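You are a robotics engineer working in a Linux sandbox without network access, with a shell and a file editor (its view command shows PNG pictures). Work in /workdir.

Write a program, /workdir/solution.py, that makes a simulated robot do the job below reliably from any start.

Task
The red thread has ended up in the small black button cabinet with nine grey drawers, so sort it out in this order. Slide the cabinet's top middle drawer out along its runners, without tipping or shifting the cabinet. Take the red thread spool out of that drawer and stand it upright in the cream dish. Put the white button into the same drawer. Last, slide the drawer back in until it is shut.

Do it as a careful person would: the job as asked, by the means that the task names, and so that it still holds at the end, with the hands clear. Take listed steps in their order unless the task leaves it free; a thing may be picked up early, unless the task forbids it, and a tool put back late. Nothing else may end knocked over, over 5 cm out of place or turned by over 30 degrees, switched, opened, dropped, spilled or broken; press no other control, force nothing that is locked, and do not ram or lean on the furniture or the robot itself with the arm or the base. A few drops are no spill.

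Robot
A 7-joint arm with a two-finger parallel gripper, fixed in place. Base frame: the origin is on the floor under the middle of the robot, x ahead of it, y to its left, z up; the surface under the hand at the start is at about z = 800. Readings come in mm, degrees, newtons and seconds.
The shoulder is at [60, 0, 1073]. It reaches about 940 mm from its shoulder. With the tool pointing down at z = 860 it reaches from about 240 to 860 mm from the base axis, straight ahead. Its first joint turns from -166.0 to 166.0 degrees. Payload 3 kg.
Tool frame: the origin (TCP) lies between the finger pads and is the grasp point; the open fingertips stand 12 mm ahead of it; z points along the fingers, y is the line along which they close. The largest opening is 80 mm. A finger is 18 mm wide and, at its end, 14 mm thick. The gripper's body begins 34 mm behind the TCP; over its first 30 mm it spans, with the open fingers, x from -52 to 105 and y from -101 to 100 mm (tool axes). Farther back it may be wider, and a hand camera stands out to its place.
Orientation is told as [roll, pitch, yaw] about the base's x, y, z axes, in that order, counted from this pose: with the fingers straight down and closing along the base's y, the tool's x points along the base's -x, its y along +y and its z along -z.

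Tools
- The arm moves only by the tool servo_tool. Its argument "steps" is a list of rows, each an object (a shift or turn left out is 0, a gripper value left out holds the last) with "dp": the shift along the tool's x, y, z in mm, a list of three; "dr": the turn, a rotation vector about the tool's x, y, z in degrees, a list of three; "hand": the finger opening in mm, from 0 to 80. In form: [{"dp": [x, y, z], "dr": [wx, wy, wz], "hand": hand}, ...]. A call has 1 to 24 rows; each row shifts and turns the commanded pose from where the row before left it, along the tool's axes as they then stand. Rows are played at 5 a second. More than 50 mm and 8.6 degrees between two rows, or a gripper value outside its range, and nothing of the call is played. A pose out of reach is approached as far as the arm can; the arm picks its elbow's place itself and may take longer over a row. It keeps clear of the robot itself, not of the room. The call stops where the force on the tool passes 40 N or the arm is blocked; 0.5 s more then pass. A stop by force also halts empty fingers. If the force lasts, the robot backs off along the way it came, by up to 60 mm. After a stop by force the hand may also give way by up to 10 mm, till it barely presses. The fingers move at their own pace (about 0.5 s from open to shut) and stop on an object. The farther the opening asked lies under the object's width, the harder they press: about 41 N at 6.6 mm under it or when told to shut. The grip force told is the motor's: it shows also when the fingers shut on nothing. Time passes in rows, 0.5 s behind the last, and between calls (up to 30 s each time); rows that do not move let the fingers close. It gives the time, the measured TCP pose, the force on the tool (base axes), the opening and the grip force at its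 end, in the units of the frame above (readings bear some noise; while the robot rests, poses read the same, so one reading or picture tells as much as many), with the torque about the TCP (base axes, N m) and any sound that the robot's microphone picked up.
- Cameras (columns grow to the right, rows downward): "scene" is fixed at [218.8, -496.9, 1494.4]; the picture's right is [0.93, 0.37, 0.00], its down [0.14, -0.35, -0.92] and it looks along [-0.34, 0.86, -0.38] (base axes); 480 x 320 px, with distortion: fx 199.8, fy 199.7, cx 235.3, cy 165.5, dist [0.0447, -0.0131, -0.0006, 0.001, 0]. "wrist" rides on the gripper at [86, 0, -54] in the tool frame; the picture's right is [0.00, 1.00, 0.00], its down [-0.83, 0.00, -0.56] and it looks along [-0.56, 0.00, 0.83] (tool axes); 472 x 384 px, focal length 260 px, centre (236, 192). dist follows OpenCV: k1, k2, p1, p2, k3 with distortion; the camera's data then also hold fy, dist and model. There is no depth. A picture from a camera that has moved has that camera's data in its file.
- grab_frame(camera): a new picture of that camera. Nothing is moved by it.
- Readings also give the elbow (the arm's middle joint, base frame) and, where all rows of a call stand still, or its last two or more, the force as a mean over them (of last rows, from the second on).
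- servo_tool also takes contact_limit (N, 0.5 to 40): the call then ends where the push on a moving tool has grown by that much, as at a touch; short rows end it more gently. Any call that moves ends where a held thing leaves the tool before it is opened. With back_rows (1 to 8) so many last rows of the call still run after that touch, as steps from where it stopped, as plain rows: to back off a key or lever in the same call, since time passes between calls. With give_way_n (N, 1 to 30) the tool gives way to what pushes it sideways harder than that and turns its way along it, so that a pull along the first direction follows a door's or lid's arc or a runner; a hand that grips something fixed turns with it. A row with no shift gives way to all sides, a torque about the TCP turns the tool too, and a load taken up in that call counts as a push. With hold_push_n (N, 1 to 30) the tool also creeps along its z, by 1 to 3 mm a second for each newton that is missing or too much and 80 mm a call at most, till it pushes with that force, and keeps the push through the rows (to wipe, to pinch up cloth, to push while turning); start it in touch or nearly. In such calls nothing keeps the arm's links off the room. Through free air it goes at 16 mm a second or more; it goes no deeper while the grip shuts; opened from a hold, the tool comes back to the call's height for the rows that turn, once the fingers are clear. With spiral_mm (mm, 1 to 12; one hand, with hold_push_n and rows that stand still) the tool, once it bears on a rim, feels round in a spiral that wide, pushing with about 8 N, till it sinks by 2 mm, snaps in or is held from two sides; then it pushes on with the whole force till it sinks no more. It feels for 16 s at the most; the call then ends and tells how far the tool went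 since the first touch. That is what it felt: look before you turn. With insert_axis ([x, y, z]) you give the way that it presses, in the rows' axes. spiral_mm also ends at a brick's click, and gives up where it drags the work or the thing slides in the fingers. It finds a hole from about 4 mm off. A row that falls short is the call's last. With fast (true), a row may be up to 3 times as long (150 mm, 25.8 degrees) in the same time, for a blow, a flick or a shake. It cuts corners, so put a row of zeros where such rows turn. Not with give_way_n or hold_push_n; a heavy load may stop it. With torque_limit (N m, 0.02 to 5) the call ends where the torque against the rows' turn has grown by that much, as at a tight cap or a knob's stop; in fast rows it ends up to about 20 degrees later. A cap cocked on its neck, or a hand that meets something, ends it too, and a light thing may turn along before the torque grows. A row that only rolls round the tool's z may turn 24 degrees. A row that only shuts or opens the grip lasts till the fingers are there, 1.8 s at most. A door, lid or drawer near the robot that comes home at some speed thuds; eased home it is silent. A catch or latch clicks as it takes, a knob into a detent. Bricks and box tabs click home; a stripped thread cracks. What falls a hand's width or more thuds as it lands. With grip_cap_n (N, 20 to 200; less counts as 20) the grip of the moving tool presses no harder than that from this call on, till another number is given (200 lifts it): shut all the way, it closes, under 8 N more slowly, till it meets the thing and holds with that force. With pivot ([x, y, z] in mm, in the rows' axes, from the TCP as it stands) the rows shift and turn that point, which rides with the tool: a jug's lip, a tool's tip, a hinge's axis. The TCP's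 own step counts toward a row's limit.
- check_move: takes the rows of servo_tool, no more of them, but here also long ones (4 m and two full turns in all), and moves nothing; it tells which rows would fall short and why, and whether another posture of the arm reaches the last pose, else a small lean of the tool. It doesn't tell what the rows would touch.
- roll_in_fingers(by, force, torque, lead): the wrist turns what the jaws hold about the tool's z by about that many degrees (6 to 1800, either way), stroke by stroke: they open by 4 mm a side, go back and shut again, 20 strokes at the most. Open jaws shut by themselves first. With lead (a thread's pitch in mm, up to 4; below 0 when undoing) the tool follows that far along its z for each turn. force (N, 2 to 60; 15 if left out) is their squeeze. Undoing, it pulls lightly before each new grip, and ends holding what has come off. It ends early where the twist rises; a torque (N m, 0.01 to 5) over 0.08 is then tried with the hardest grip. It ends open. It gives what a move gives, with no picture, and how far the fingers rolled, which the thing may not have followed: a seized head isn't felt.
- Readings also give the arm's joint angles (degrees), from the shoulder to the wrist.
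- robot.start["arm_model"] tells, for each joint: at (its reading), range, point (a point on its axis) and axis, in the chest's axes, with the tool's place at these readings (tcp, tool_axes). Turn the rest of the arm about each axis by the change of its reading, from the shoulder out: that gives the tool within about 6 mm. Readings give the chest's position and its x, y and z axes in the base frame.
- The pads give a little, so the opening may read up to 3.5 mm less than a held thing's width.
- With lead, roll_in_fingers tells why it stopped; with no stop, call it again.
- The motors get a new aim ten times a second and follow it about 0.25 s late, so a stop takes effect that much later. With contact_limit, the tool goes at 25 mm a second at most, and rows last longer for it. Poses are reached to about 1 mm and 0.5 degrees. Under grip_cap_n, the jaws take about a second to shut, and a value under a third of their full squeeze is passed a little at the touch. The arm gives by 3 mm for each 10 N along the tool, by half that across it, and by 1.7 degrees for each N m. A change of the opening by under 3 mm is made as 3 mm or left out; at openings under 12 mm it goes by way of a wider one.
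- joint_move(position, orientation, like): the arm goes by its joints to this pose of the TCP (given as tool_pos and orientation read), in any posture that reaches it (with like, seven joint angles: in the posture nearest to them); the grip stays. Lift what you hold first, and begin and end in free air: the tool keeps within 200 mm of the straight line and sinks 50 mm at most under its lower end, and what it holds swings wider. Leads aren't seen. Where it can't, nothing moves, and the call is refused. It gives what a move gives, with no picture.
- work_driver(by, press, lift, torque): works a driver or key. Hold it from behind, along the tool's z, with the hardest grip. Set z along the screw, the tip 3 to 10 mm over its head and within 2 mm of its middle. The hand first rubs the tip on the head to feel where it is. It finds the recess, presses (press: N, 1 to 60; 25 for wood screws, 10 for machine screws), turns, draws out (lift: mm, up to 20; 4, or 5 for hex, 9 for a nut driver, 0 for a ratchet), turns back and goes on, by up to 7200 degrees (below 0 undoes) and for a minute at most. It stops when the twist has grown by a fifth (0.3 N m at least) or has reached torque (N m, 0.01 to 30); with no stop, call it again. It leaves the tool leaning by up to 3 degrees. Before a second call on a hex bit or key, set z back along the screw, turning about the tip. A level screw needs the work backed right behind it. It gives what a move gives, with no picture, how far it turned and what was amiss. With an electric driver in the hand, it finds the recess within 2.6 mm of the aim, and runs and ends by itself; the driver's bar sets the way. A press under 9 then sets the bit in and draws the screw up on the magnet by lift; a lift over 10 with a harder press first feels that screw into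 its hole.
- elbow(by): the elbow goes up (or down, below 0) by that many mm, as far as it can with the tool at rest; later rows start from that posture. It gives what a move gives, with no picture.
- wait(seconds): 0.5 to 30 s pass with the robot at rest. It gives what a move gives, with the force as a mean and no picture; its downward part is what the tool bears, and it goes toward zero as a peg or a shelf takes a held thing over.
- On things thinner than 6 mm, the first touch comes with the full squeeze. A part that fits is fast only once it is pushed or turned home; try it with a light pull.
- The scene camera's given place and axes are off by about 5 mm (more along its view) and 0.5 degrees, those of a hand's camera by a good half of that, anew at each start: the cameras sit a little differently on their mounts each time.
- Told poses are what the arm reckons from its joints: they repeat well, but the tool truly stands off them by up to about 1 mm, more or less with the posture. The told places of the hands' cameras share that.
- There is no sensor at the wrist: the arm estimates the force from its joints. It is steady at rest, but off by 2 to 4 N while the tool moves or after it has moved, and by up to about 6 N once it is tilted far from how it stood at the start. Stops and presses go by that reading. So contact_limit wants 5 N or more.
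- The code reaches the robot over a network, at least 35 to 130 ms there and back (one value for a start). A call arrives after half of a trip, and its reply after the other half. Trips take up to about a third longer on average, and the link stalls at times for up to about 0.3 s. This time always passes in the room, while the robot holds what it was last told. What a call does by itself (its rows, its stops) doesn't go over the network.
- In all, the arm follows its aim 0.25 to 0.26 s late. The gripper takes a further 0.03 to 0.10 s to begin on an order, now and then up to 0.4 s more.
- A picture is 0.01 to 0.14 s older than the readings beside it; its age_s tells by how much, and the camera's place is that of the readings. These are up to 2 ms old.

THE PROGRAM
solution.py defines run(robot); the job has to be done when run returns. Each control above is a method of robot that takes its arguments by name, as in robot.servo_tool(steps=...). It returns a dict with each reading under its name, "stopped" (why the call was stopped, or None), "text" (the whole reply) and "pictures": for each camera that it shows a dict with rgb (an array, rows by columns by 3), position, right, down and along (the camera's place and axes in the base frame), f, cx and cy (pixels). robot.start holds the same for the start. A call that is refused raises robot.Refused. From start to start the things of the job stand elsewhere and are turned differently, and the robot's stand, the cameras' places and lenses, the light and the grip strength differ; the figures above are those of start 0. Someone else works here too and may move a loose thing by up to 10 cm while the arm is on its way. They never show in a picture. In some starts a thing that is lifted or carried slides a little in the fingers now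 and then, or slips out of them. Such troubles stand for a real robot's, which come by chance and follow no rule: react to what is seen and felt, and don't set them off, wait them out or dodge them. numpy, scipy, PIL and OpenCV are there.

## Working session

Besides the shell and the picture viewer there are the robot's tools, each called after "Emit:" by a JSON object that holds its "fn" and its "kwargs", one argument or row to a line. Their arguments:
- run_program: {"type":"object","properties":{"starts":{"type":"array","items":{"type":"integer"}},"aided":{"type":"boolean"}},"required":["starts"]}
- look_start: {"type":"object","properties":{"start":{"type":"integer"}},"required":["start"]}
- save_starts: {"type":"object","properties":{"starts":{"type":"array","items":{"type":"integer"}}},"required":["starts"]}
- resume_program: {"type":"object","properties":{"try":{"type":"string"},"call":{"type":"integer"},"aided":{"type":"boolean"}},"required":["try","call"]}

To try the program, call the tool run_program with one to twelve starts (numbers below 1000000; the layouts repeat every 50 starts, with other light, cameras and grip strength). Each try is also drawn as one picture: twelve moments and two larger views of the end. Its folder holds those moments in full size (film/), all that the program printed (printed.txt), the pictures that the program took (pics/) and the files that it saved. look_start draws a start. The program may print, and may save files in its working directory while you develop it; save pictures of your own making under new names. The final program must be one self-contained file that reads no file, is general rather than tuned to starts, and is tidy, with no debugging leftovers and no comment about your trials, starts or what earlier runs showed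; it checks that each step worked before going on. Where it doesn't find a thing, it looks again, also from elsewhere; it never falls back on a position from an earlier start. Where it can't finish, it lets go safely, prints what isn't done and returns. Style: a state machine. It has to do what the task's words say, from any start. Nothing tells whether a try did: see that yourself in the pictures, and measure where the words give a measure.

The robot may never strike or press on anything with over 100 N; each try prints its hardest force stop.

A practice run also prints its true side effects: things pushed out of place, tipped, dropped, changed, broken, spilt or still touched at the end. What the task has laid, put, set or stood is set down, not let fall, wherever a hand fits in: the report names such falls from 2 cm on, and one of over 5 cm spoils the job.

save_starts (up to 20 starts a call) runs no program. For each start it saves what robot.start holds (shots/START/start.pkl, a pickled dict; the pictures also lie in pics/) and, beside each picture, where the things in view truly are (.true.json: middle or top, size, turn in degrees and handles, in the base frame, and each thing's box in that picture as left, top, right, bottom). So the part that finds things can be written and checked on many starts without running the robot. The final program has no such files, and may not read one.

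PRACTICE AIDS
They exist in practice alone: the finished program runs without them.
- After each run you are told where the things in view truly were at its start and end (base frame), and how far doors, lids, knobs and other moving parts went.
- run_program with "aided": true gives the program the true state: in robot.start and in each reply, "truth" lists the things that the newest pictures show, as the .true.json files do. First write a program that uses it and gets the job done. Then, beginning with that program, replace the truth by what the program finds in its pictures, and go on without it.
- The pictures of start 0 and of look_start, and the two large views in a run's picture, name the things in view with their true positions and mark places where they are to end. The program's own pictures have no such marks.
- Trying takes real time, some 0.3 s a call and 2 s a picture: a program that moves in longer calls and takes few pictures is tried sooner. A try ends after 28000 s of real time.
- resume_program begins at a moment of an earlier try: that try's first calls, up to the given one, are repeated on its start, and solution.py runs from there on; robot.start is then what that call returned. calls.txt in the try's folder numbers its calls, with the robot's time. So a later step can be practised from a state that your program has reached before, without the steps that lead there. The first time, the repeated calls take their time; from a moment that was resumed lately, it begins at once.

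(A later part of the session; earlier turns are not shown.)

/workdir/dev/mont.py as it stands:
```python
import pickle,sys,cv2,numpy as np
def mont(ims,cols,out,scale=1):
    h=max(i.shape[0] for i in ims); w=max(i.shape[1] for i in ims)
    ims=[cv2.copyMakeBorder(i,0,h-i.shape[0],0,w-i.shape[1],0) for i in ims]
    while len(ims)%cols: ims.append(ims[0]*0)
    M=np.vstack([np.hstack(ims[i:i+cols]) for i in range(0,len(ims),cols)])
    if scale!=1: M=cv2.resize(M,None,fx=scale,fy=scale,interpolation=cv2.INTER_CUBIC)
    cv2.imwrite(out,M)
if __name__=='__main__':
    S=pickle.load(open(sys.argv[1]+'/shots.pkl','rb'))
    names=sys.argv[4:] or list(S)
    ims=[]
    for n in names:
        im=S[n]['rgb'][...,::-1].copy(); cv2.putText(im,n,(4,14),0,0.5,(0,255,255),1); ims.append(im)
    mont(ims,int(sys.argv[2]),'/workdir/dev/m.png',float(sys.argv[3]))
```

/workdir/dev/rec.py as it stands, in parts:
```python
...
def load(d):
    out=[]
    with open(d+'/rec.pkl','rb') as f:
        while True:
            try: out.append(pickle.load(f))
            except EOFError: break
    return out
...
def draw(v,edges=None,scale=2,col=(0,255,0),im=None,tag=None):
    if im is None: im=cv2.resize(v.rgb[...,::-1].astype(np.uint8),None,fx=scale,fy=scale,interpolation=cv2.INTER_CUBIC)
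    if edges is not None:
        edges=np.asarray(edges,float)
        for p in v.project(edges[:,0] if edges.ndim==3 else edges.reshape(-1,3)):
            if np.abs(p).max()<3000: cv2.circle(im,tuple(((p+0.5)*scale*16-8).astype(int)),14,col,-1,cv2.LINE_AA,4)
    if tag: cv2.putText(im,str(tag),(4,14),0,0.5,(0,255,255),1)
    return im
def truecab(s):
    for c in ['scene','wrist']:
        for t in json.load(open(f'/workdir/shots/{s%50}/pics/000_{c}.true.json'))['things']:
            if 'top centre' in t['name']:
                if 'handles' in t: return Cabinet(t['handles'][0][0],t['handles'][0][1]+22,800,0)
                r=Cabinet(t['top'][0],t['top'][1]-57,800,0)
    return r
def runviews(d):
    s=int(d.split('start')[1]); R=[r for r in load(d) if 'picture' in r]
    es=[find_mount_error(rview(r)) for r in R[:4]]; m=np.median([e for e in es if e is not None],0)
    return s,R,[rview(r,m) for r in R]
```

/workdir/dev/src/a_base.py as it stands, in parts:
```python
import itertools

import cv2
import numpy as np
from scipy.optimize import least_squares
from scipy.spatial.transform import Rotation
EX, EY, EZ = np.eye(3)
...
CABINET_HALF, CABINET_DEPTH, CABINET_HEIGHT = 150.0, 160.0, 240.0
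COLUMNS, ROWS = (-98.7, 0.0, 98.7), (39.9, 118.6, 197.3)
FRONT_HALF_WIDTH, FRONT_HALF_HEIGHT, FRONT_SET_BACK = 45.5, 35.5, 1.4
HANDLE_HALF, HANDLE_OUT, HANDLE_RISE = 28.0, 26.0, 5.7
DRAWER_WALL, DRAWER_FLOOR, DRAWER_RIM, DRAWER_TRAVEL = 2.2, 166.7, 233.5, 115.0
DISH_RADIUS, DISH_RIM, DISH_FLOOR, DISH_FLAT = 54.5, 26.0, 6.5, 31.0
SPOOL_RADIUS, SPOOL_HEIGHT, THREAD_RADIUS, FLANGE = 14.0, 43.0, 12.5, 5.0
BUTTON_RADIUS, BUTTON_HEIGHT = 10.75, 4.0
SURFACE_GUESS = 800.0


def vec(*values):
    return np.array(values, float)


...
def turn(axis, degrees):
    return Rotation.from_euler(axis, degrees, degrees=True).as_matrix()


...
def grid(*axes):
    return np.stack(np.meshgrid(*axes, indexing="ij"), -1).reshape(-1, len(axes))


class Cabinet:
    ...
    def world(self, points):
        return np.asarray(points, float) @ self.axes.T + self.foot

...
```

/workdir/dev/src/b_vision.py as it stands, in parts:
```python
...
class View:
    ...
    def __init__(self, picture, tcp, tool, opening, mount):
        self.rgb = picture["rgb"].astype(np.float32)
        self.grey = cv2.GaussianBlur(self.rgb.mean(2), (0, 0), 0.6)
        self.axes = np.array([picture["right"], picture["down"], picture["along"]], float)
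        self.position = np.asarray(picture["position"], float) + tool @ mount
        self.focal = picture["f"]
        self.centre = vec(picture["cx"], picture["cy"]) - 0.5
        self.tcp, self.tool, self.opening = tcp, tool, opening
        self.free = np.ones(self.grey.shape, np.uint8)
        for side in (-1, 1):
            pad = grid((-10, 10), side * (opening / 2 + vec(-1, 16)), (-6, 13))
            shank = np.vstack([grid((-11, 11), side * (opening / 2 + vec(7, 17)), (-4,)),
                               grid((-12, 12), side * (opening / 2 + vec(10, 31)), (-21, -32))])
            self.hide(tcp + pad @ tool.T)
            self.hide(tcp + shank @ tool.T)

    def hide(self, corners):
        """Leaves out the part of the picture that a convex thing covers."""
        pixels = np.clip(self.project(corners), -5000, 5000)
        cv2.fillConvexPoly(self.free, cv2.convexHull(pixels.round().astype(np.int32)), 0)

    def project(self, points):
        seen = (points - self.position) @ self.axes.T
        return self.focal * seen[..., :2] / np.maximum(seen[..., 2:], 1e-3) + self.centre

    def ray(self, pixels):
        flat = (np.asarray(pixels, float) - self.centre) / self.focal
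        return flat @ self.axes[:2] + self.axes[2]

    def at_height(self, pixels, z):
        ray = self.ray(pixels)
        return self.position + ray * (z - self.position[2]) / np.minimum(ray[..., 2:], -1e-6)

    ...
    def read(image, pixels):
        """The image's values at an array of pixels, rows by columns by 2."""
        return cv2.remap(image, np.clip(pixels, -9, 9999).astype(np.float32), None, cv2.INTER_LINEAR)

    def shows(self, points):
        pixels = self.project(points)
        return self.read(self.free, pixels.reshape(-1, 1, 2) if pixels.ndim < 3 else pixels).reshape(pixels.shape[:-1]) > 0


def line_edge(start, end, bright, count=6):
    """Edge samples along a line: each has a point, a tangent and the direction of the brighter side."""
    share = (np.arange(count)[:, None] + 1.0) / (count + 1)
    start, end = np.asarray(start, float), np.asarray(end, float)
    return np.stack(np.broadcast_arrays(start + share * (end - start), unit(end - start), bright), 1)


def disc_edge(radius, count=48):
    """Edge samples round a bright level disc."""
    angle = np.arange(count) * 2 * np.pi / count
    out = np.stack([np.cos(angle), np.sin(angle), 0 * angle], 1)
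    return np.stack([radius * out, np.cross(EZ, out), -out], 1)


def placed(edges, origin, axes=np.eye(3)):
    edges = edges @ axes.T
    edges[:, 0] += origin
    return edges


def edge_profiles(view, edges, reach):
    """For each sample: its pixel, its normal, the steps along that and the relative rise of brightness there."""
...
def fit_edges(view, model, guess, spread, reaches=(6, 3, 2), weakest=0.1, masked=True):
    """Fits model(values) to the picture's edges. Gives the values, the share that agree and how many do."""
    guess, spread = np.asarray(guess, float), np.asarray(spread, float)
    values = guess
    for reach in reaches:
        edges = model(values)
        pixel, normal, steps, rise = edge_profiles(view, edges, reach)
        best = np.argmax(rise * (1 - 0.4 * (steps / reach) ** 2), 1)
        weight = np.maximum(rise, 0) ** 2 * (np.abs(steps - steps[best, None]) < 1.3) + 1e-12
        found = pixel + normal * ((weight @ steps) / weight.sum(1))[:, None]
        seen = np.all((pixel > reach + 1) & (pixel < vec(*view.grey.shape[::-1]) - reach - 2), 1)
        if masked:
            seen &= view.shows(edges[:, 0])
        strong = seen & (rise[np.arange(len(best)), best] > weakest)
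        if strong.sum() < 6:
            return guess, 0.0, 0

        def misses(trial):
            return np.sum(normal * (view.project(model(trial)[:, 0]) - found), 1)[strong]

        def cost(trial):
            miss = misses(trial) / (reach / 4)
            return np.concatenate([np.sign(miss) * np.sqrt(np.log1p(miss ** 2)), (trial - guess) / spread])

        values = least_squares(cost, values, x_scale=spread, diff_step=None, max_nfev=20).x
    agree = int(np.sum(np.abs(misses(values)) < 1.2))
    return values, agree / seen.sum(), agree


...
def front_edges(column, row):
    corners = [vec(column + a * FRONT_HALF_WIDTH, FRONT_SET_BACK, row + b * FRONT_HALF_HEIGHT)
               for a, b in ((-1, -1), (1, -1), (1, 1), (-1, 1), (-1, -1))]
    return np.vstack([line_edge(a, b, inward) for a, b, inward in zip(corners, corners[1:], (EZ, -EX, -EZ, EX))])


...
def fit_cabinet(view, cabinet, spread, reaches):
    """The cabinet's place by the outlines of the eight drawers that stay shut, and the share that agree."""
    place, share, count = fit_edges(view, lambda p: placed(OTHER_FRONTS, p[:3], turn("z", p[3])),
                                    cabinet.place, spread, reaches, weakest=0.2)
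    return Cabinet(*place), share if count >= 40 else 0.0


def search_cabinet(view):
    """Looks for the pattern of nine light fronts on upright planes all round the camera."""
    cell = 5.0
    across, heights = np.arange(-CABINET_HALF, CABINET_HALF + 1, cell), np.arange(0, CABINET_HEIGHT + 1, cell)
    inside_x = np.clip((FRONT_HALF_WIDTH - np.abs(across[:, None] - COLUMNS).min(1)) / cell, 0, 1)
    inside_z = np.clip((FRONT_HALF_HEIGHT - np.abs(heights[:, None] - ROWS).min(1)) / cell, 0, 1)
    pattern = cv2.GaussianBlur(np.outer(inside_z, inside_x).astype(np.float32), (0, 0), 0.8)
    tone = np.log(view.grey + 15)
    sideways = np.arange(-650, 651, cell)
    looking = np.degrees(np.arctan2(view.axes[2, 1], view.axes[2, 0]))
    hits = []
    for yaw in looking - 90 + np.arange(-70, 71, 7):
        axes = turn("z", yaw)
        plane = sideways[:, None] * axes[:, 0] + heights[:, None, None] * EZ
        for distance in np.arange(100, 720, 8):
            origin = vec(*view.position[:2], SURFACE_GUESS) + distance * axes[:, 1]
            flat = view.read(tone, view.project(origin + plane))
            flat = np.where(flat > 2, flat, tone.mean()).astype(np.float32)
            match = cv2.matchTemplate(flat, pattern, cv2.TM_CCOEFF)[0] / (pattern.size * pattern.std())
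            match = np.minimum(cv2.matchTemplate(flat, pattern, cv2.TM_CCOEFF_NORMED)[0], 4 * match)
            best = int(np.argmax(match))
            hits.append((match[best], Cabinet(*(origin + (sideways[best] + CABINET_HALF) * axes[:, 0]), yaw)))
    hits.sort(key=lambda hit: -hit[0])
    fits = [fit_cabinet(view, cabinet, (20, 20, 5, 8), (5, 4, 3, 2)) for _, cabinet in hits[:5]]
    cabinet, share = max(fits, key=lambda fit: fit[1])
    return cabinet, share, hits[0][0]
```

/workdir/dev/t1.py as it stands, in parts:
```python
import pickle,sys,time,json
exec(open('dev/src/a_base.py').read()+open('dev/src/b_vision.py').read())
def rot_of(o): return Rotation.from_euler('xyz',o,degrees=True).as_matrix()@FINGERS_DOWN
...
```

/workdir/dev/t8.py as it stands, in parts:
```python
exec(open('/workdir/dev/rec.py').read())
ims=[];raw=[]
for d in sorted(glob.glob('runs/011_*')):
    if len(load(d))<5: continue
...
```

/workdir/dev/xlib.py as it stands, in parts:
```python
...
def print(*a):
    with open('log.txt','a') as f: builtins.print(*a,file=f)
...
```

View /workdir/dev/m.png

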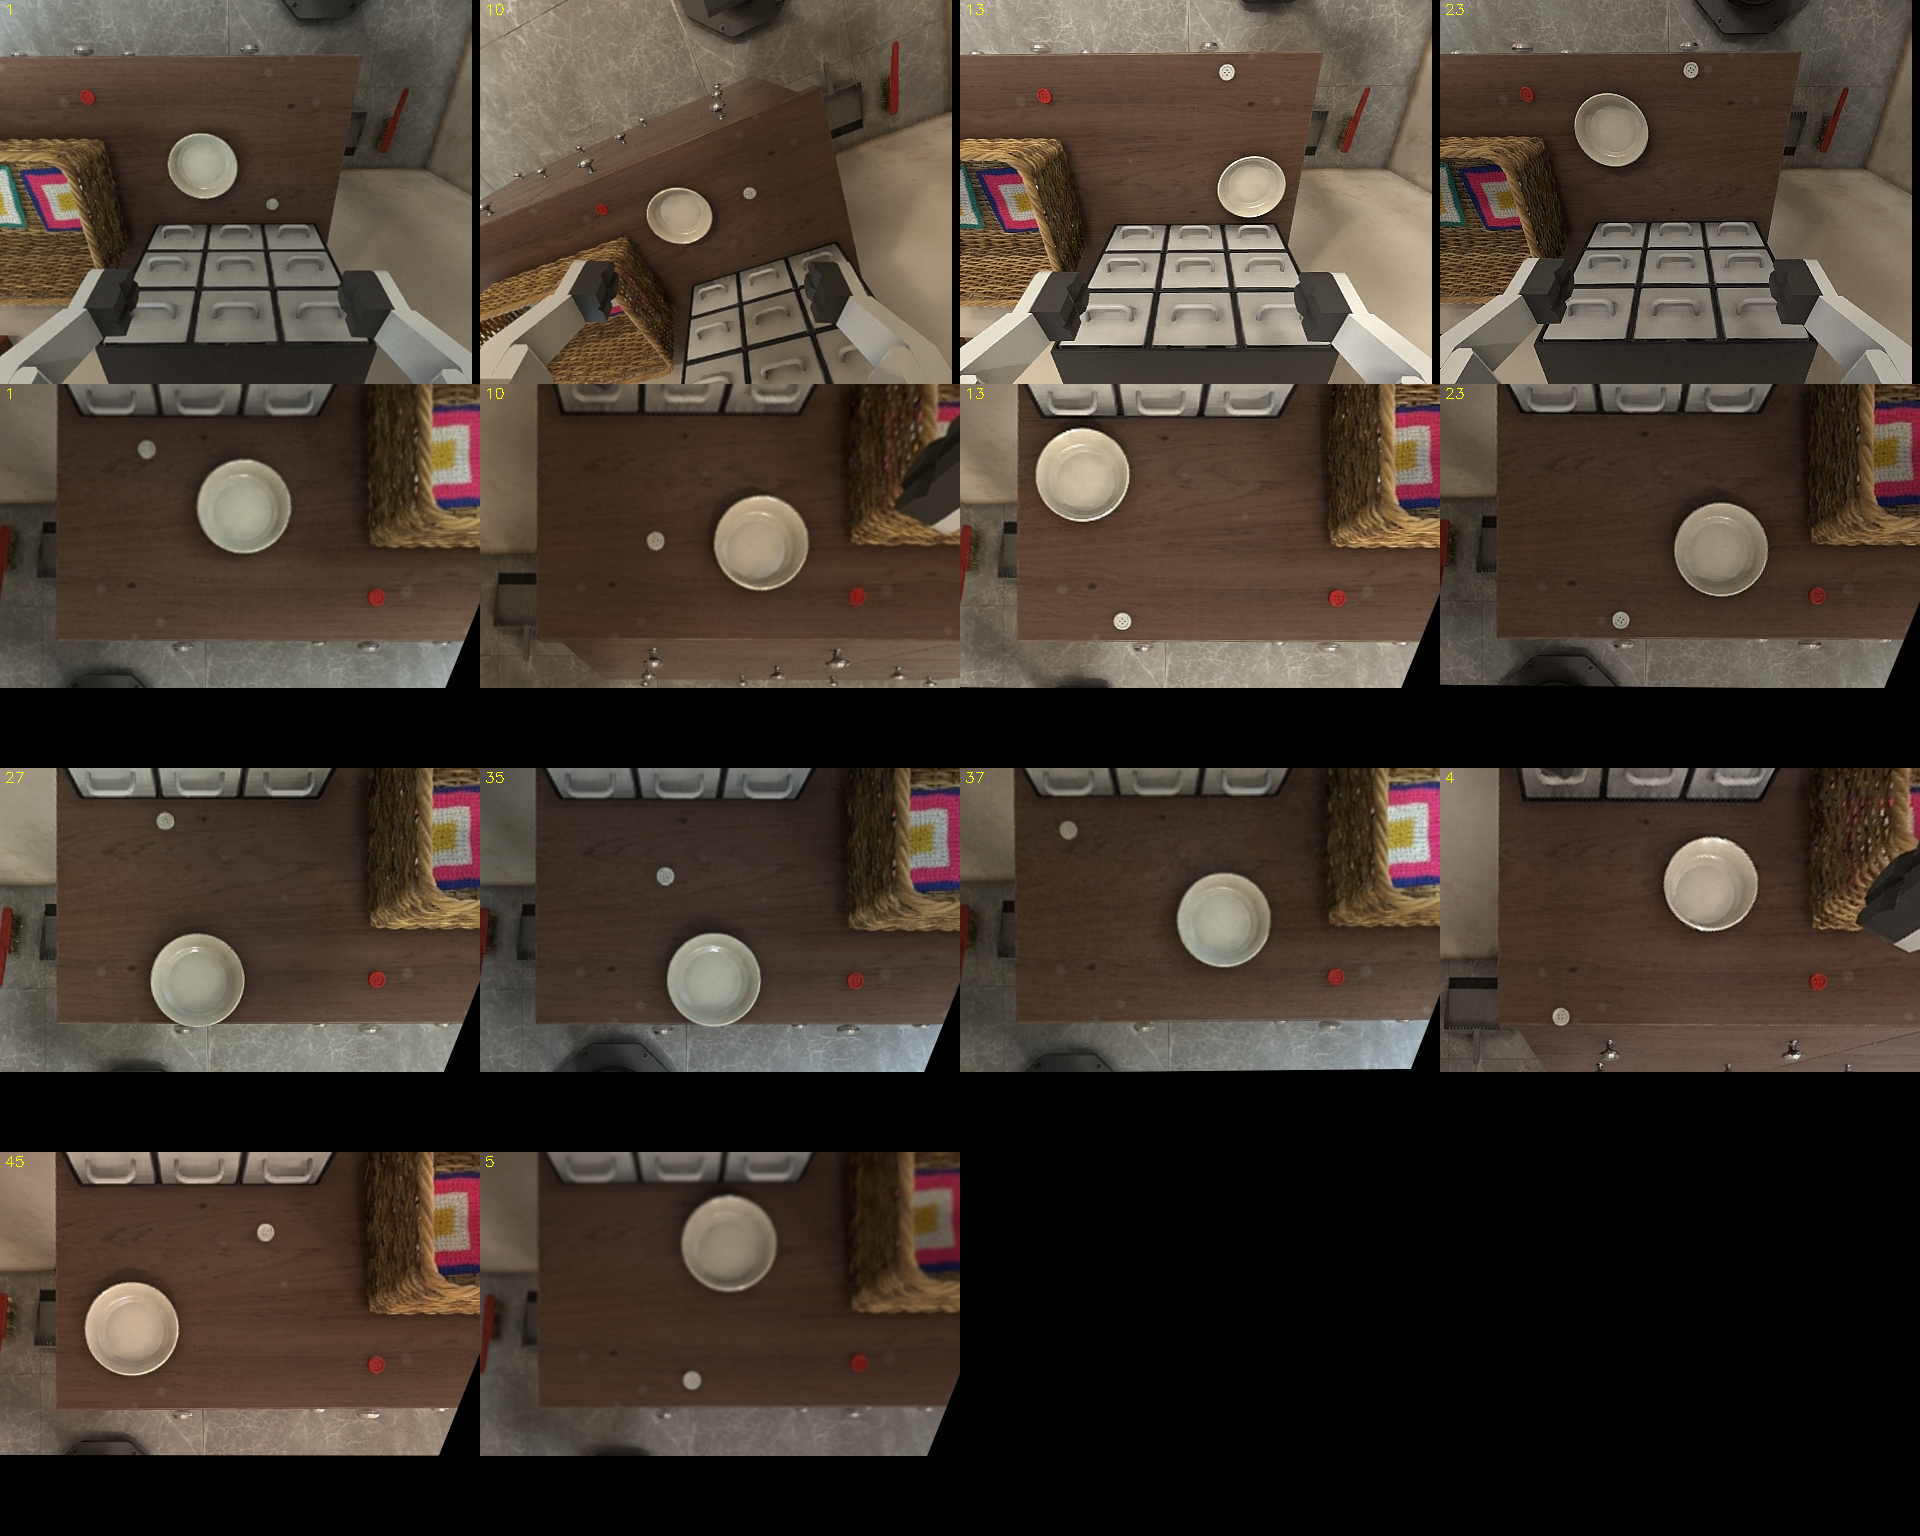

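```bash
cd /workdir/dev/src; python3 - <<'E'
s=open('a_base.py').read()
s=s.replace("import itertools\n","import itertools\nfrom collections import Counter, namedtuple\nfrom dataclasses import dataclass, field, replace\n").replace("import least_squares","import least_squares, minimize")
s=s.replace("DRAWER_WALL, DRAWER_FLOOR, DRAWER_RIM, DRAWER_TRAVEL = 2.2, 166.7, 233.5, 115.0","DRAWER_WALL, DRAWER_FLOOR, DRAWER_RIM, DRAWER_TRAVEL = 2.2, 166.7, 232.8, 115.0")
s=s.replace("SURFACE_GUESS = 800.0\n","BASKET_HEIGHT, BASKET_FLARE = 135.0, 22.0\nSURFACE_GUESS = 800.0\n\nSpool = namedtuple(\"Spool\", \"centre axis\")\n")
open('a_base.py','w').write(s)
s=open('b_vision.py').read()
s=s.replace("""        self.axes = np.array([picture""","""        self.pale = cv2.GaussianBlur(self.rgb.min(2), (0, 0), 0.6)
        self.axes = np.array([picture""")
s=s.replace('''        """The image's values at an array of pixels, rows by columns by 2."""
        return cv2.remap(image, np.clip(pixels, -9, 9999).astype(np.float32), None, cv2.INTER_LINEAR)

    def shows(self, points):
        pixels = self.project(points)
        return self.read(self.free, pixels.reshape(-1, 1, 2) if pixels.ndim < 3 else pixels).reshape(pixels.shape[:-1]) > 0
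''','''        """The image's values at an array of pixels, rows by columns by 2; zero outside it."""
        return cv2.remap(image, np.clip(pixels, -9, 9999).astype(np.float32), None, cv2.INTER_LINEAR)

    def shows(self, points):
        return self.read(self.free, self.project(points)) > 0
''').replace("seen &= view.shows(edges[:, 0])","seen &= view.shows(edges[None, :, 0])[0]").replace(", diff_step=None","")
s=s.replace('''    def hide(self, corners):
        """Leaves out the part of the picture that a convex thing covers."""
        pixels = np.clip(self.project(corners), -5000, 5000)
        cv2.fillConvexPoly(self.free, cv2.convexHull(pixels.round().astype(np.int32)), 0)
''','''    def hide(self, corners):
        pixels = np.clip(self.project(corners), -5000, 5000)
        cv2.fillConvexPoly(self.free, cv2.convexHull(pixels.round().astype(np.int32)), 0)

    def without(self, *things):
        """The same view, less the parts that these convex things (arrays of corners) cover."""
        other = copy.copy(self)
        other.free = self.free.copy()
        for corners in things:
            other.hide(corners)
        return other
''')
s=s.replace("    return cabinet, share, hits[0][0]\n","    return cabinet if share > 0.7 else None\n")
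open('b_vision.py','w').write(s)
s=open('a_base.py').read()
s=s.replace("import itertools\n","import copy\nimport itertools\n")
open('a_base.py','w').write(s)
E
cat > c_things.py <<'E'
def drawer_edges(out):
    """Edges of the top middle drawer when it is that far out: its front rim, then its two sides."""
    inner, wall = FRONT_HALF_WIDTH - DRAWER_WALL, FRONT_SET_BACK + DRAWER_WALL - out
    rim = line_edge((-inner, wall, DRAWER_RIM), (inner, wall, DRAWER_RIM), -EY, 12)
    if out < 12:
        sides = [line_edge(vec(s * FRONT_HALF_WIDTH, FRONT_SET_BACK - out, DRAWER_FLOOR),
                           vec(s * FRONT_HALF_WIDTH, FRONT_SET_BACK - out, DRAWER_RIM), -s * EX) for s in (-1, 1)]
    else:
        sides = [line_edge(vec(s * inner, wall, DRAWER_RIM), vec(s * inner, min(wall + 40, 0), DRAWER_RIM), s * EX)
                 for s in (-1, 1)]
    return np.vstack([rim] + sides)


def measure_drawer(view, cabinet):
    """How far the top middle drawer is out, or None."""
    def rating(out):
        rise = edge_profiles(view, placed(drawer_edges(out), cabinet.foot, cabinet.axes), 1.5)[3].max(1)
        return np.quantile(rise[:12], 0.25) * np.clip(np.median(rise[12:]), 0, 0.25)

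    guess = max(np.arange(0, DRAWER_TRAVEL + 3, 1.5), key=rating)
    if rating(guess) < 0.015:
        return None
    if guess < 6:
        edges = front_edges(COLUMNS[1], ROWS[2])[:6]
    else:
        edges = drawer_edges(0)[:12]
    (out,), share, _ = fit_edges(view, lambda v: placed(edges, cabinet.world(-v[0] * EY), cabinet.axes),
                                 [guess], [10], (4, 2), weakest=0.06, masked=False)
    return max(out, 0.0) if share > 0.6 else guess


def level_map(centre, reach, cell, axes=np.eye(3)):
    steps = np.arange(-reach, reach + cell / 2, cell)
    return centre + grid(steps, steps, (0,)).reshape(len(steps), len(steps), 3) @ axes.T


def find_disc(view, around, reach, radius, band, faintest):
    """The middle of the best pale disc of that radius, level with and near the given point, or None."""
    points = level_map(around, reach + radius + band, band / 2)
    tone = np.where(view.shows(points), np.log(view.read(view.pale, view.project(points)) + 10), np.nan)
    contrasts = []
    for way in disc_edge(2 / band, 16)[:, 0, :2]:
        inside, outside = (np.roll(tone, np.round(-r * way).astype(int), (0, 1)) for r in (radius - band, radius + band))
        contrasts.append(np.clip(inside - outside, -0.5, 0.9))
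    contrasts = np.sort(np.nan_to_num(contrasts, nan=0.1), 0)
    rating = np.where(np.linalg.norm(points - around, axis=2) <= reach, contrasts[1:12].mean(0), -1)
    outline = disc_edge(radius)
    for _ in range(4):
        best = np.unravel_index(np.argmax(rating), rating.shape)
        if rating[best] < faintest:
            break
        (x, y, size), share, count = fit_edges(view, lambda v: placed(outline, (v[0], v[1], around[2]), v[2] * np.eye(3)),
                                               (*points[best][:2], 1.0), (band, band, 0.05), (5, 3, 2.5), weakest=0.06)
        if share > 0.6 and count >= 18 and abs(size - 1) < 0.12:
            return vec(x, y, around[2])
        rating[np.linalg.norm(points - points[best], axis=2) < radius] = -1
    return None


def spool_parts(origin, rays, spool):
    """Which of these rays meet the spool's thread first, and which one of its flanges."""
    height, climb = (origin - spool.centre) @ spool.axis, rays @ spool.axis + 1e-9
    offset, flat = origin - spool.centre - height * spool.axis, rays - np.outer(climb, spool.axis)
    a, b = np.sum(flat ** 2, 1), flat @ offset

    def distance(radius, low, high):
        square = b ** 2 - a * (offset @ offset - radius ** 2)
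        root, ends = np.sqrt(np.maximum(square, 0)), ((low - height) / climb, (high - height) / climb)
        near, far = np.maximum((-b - root) / a, np.minimum(*ends)), np.minimum((root - b) / a, np.maximum(*ends))
        return np.where((square > 0) & (near < far), near, np.inf)

    end, neck = SPOOL_HEIGHT / 2, SPOOL_HEIGHT / 2 - FLANGE
    thread = distance(THREAD_RADIUS, -neck, neck)
    flange = np.minimum(distance(SPOOL_RADIUS, neck, end), distance(SPOOL_RADIUS, -end, -neck))
    return thread < flange, flange < thread


def redness(view):
    rgb = cv2.GaussianBlur(view.rgb, (0, 0), 0.7) + 6
    return np.clip((np.log(rgb[..., 0] / rgb[..., 1:].max(2)) - 0.72) / 0.2, -1, 1)


def fit_spool(view, model, guesses, steps):
    """Fits model(values), a spool, to the red thread in the picture. Gives it and how well it agrees (0 to 1)."""
    centre = model(guesses[0]).centre
    size = 36 * view.focal / ((centre - view.position) @ view.axes[2])
    span = np.linspace(-size, size, 70)
    pixels = view.project(centre) + grid(span, span)
    free = view.read(view.free, pixels[None])[0] > 0
    red = view.read(redness(view), pixels[None])[0]
    red = np.where(free, red, np.maximum(red, 0))
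    rays = view.ray(pixels)

    def misfit(values):
        return -red[spool_parts(view.position, rays, model(values))[0]].sum()

    start = np.asarray(min(guesses, key=misfit), float)
    simplex = start + np.vstack([np.zeros(len(steps)), np.diag(steps)])
    spool = model(minimize(misfit, start, method="Nelder-Mead",
                           options={"initial_simplex": simplex, "xatol": 0.15, "fatol": 2}).x)
    thread, flange = spool_parts(view.position, rays, spool)
    if np.sum(thread & (red > 0)) < 40 or not np.any(flange & free):
        return spool, 0.0
    colours = view.read(view.rgb, pixels[None])[0]
    if np.quantile(colours[flange & free].min(1), 0.6) < 0.65 * np.median(colours[thread & (red > 0), 0]):
        return spool, 0.0
    return spool, np.sum(thread & (red > 0)) / np.sum((thread & free) | (red > 0))


def find_spool(view, floors):
    """The spool, standing or lying on one of the floors (each a height and a test of a point), or None."""
    count, _, stats, middles = cv2.connectedComponentsWithStats((redness(view) > 0).astype(np.uint8))
    best, agreement = None, 0.6
    for blob, (z, holds) in itertools.product(range(1, count), floors):
        x, y, _ = spot = view.at_height(middles[blob], z + SPOOL_RADIUS)
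        area = stats[blob, cv2.CC_STAT_AREA] * ((spot - view.position) @ view.axes[2] / view.focal) ** 2
        if not (60 < area < 1600 and holds(spot)):
            continue
        standing = fit_spool(view, lambda v: Spool(vec(v[0], v[1], z + SPOOL_HEIGHT / 2), EZ),
                             vec(x, y) + grid((0, -4, 4, -8, 8), (0, -4, 4, -8, 8)), (2, 2))
        lying = fit_spool(view, lambda v: Spool(vec(v[0], v[1], z + SPOOL_RADIUS), turn("z", 5 * v[2])[:, 0]),
                          grid((x,), (y,), np.arange(0, 36, 3)), (2, 2, 2))
        for spool, share in (standing, lying):
            if share > agreement:
                best, agreement = spool, share
    return best


def find_held_spool(view, expected):
    """The spool's place in tool axes, starting from where it is expected between the fingers, or None."""
    def model(v):
        centre, axis = expected.centre + vec(v[0], 0, v[1]), turn("y", 3 * v[2]) @ expected.axis
        return Spool(view.tcp + view.tool @ centre, view.tool @ axis)

    spool, share = fit_spool(view, model, grid((0, -5, 5), (0, -5, 5), (0, -5, 5)), (2, 2, 2))
    return Spool((spool.centre - view.tcp) @ view.tool, spool.axis @ view.tool) if share > 0.7 else None


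def map_surface(view, cabinet):
    """The bare spots of the top in front of the cabinet, each with its room, and boxes round baskets."""
    cell = 2.5
    points = level_map(cabinet.world((0, -150, 0)), 350, cell, cabinet.axes)
    local = cabinet.local(points)
    body = cabinet.world(grid((-CABINET_HALF, CABINET_HALF), (0, CABINET_DEPTH), (0, CABINET_HEIGHT)))
    seen = view.without(body).shows(points)
    red, green, blue = np.log(cv2.GaussianBlur(view.read(view.rgb, view.project(points)), (0, 0), 1.2) + 6).transpose(2, 0, 1)
    before = seen & (np.abs(local[..., 0]) < CABINET_HALF) & (local[..., 1] > -220)
    warmth, yellow, light = (part - np.median(part[before]) for part in (red - green, green - blue, green))
    bare = seen & (np.abs(warmth) < 0.13) & (np.abs(yellow) < 0.12) & (np.abs(light) < 0.6)
    bare = cv2.medianBlur(bare.astype(np.uint8), 5)
    room = cv2.distanceTransform(bare, cv2.DIST_L2, 5) * cell
    spots = np.concatenate([points, room[..., None]], 2)[::8, ::8].reshape(-1, 4)

    wicker = cv2.morphologyEx((seen & (yellow > 0.17) & (light < 0.3)).astype(np.uint8), cv2.MORPH_CLOSE, np.ones((7, 7)))
    count, labels = cv2.connectedComponents(cv2.morphologyEx(wicker, cv2.MORPH_OPEN, np.ones((9, 9))))
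    baskets = []
    for foot in (local[labels == k] for k in range(1, count)):
        if len(foot) * cell ** 2 > 5000:
            baskets.append((foot.min(0) - BASKET_FLARE, foot.max(0) + vec(BASKET_FLARE, BASKET_FLARE, BASKET_HEIGHT)))
    return spots[spots[:, 3] > 20], baskets


E
cd /workdir; cat > dev/t9.py <<'E'
exec(open('/workdir/dev/rec.py').read())
ims=[]
for d in sorted(glob.glob('runs/011_*')):
    if len(load(d))<5: continue
    s,R,V=runviews(d); tc=truecab(s); v=V[3]
    cab=fit_cabinet(v,tc,(10,10,5,3),(6,4,2))[0]
    T=[t for r in R for t in r['truth'] or []]
    td=[t['top'] for t in T if 'dish' in t['name'] and 'top' in t][0]
    tb=min([t['centre'] for t in T if t['name']=='button'],key=lambda c:abs(c[0]-tc.foot[0]))
    t0=time.time()
    spots,bk=map_surface(v,cab)
    o=f'{s} bk {np.round(bk).tolist()} '
    for i,v in enumerate(V):
        if i<3: continue
        cab2,sh=fit_cabinet(v,cab,(10,10,5,3),(6,4,2)); cab2=cab2 if sh>0.6 else cab
        dish=find_disc(v,cab2.world((0,-150,DISH_RIM)),330,DISH_RADIUS,5,0.15)
        b=find_disc(v,cab2.world((0,-150,2)),330,BUTTON_RADIUS,3.5,0.3)
        f=lambda a,t: '-' if a is None else np.round(a[:2]-t[:2],1).tolist()
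        dr=measure_drawer(v,cab2)
        sp=find_spool(v,[(cab.foot[2],lambda p:True)])
        o+=f'\n    {i}: d{f(dish,td)} b{f(b,tb)} dr {dr if dr is None else round(dr,1)} {sp or ""}'
    print(o.replace('\n   ',''),round(time.time()-t0,1))
    im=draw(V[3],spots[spots[:,3]>35,:3],1,tag=s)
    for lo,hi in bk: draw(V[3],cab.world(grid(np.linspace(lo[0],hi[0],2),np.linspace(lo[1],hi[1],20),(130,))),1,(255,0,0),im)
    ims.append(im)
mont(ims,4,'dev/m.png')
E
python3 dev/t9.py
```

```text
1 bk [[[185.0, -182.0, -22.0], [372.0, 162.0, 135.0]]]  3: d[-0.9, -2.2] b[-0.7, -1.0] dr 0.0  4: d[-1.3, -1.7] b[-1.4, -0.6] dr 0.0  5: d- b- dr 0.0  6: d[-1.4, -3.4] b[-0.7, -0.4] dr None  7: d[-0.9, -3.6] b[-1.4, 0.4] dr None  8: d[-1.4, -3.1] b- dr None  9: d[-2.4, -1.4] b[-1.3, 0.0] dr 0.0  1.2
10 bk [[[185.0, -142.0, -22.0], [327.0, 192.0, 135.0]]]  3: d[-1.0, -1.8] b[-0.0, 0.2] dr None  4: d[-2.4, -1.7] b[-1.0, -0.0] dr 0.0  5: d[-2.2, -1.5] b- dr None  6: d[-5.1, -6.9] b[0.0, 1.2] dr None  7: d[-38.6, -39.0] b[318.3, 70.4] dr None  8: d[-1.6, -2.7] b- dr None  9: d[-2.2, -1.2] b[-0.0, 0.1] dr None  1.5
13 bk [[[188.0, -165.0, -22.0], [372.0, 132.0, 135.0]]]  3: d[0.4, -3.1] b[-0.4, -2.2] dr 84.1  4: d[0.2, -2.7] b- dr 0.0  5: d- b- dr 0.0  6: d[1.3, -3.5] b[273.1, 262.7] dr None  7: d[2.6, -8.5] b[-62.9, 246.8] dr None  8: d[1.1, -3.2] b[-0.3, -1.2] dr None  9: d[-0.6, -2.2] b[-0.3, -2.1] dr 0.0  1.3
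23 bk [[[185.0, -174.0, -22.0], [372.0, 132.0, 135.0]]]  3: d[-0.7, 0.2] b[-0.4, 1.2] dr 0.0  4: d- b- dr 0.0  5: d- b- dr 0.0  6: d[-3.2, -3.7] b- dr None  7: d- b[248.7, 285.6] dr None  8: d[-2.4, -1.8] b[-0.6, 0.4] dr None  9: d[-1.4, -0.6] b[-0.0, -0.0] dr 0.0  1.3
27 bk [[[188.0, -160.0, -22.0], [372.0, 107.0, 135.0]]]  3: d[-0.2, 0.3] b[-0.6, 1.1] dr 0.0  4: d- b[-0.5, 0.4] dr 0.0  5: d- b- dr 0.0  6: d- b[-0.7, 0.2] dr None  7: d- b[272.2, 61.9] dr None  8: d[-0.3, -0.8] b[-0.5, -0.2] dr None  9: d[-1.7, 0.6] b[-1.3, 1.6] dr 0.0  1.3
35 bk [[[188.0, -162.0, -22.0], [372.0, 102.0, 135.0]]]  3: d[-1.7, -1.0] b[-1.7, -0.6] dr 0.0  4: d- b[-0.8, -0.3] dr 0.0  5: d- b- dr 0.0  6: d[-1.2, -1.6] b[-0.2, -0.6] dr None  7: d- b[1.8, -2.6] dr None  8: d[-1.3, -1.4] b[-0.5, -0.5] dr None  9: d[-1.9, 0.3] b[-0.6, 1.0] dr 0.0  1.2
37 bk [[[188.0, -182.0, -22.0], [295.0, 117.0, 135.0]]]  3: d[-2.3, 2.1] b[-3.3, 2.4] dr 0.0  4: d- b[-1.2, 0.9] dr 0.0  5: d- b- dr 0.0  6: d[-1.4, -2.2] b[-0.9, -0.9] dr None  7: d[-0.2, -4.8] b- dr None  8: d[-2.3, -1.1] b[247.2, 58.6] dr None  9: d[-1.0, 2.8] b[-0.6, 2.1] dr 0.0  1.3
4 bk [[[190.0, -160.0, -22.0], [345.0, 207.0, 135.0]]]  3: d[0.9, -2.8] b[0.7, -0.5] dr None  4: d[-0.8, -2.6] b[169.9, 393.5] dr 0.0  5: d[-1.6, -2.5] b[350.0, 138.5] dr 81.0  6: d[-3.9, -8.7] b[-0.5, 0.2] dr None  7: d- b[407.9, 183.8] dr None  8: d[-6.7, -15.7] b[357.7, 158.3] dr None  9: d[-6.1, -14.5] b[359.4, 159.3] dr None  1.3
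45 bk [[[185.0, -175.0, -22.0], [372.0, 127.0, 135.0]]]  3: d[-0.9, -2.8] b[-1.7, -1.6] dr 0.0  4: d- b[-0.2, -0.8] dr 0.0  5: d- b- dr 0.0  6: d[0.9, -3.0] b[0.3, 1.3] dr None  7: d- b[-0.9, -1.6] dr None  8: d[-0.1, -2.3] b[-1.4, -2.4] dr None  9: d[-1.3, -1.8] b[-1.1, -0.4] dr 0.0  1.2
5 bk [[[186.0, -182.0, -22.0], [372.0, 117.0, 135.0]]]  3: d[0.0, -1.0] b[1.4, -0.1] dr 84.8  4: d[-0.9, -0.2] b- dr 0.0  5: d- b- dr 0.0  6: d[-4.3, -1.5] b- dr None  7: d[-2.1, -8.0] b[223.1, 286.2] dr None  8: d[-1.9, -1.8] b[0.0, 0.4] dr None  9: d[-1.5, -0.5] b[1.0, -0.0] dr 0.1  1.1
```

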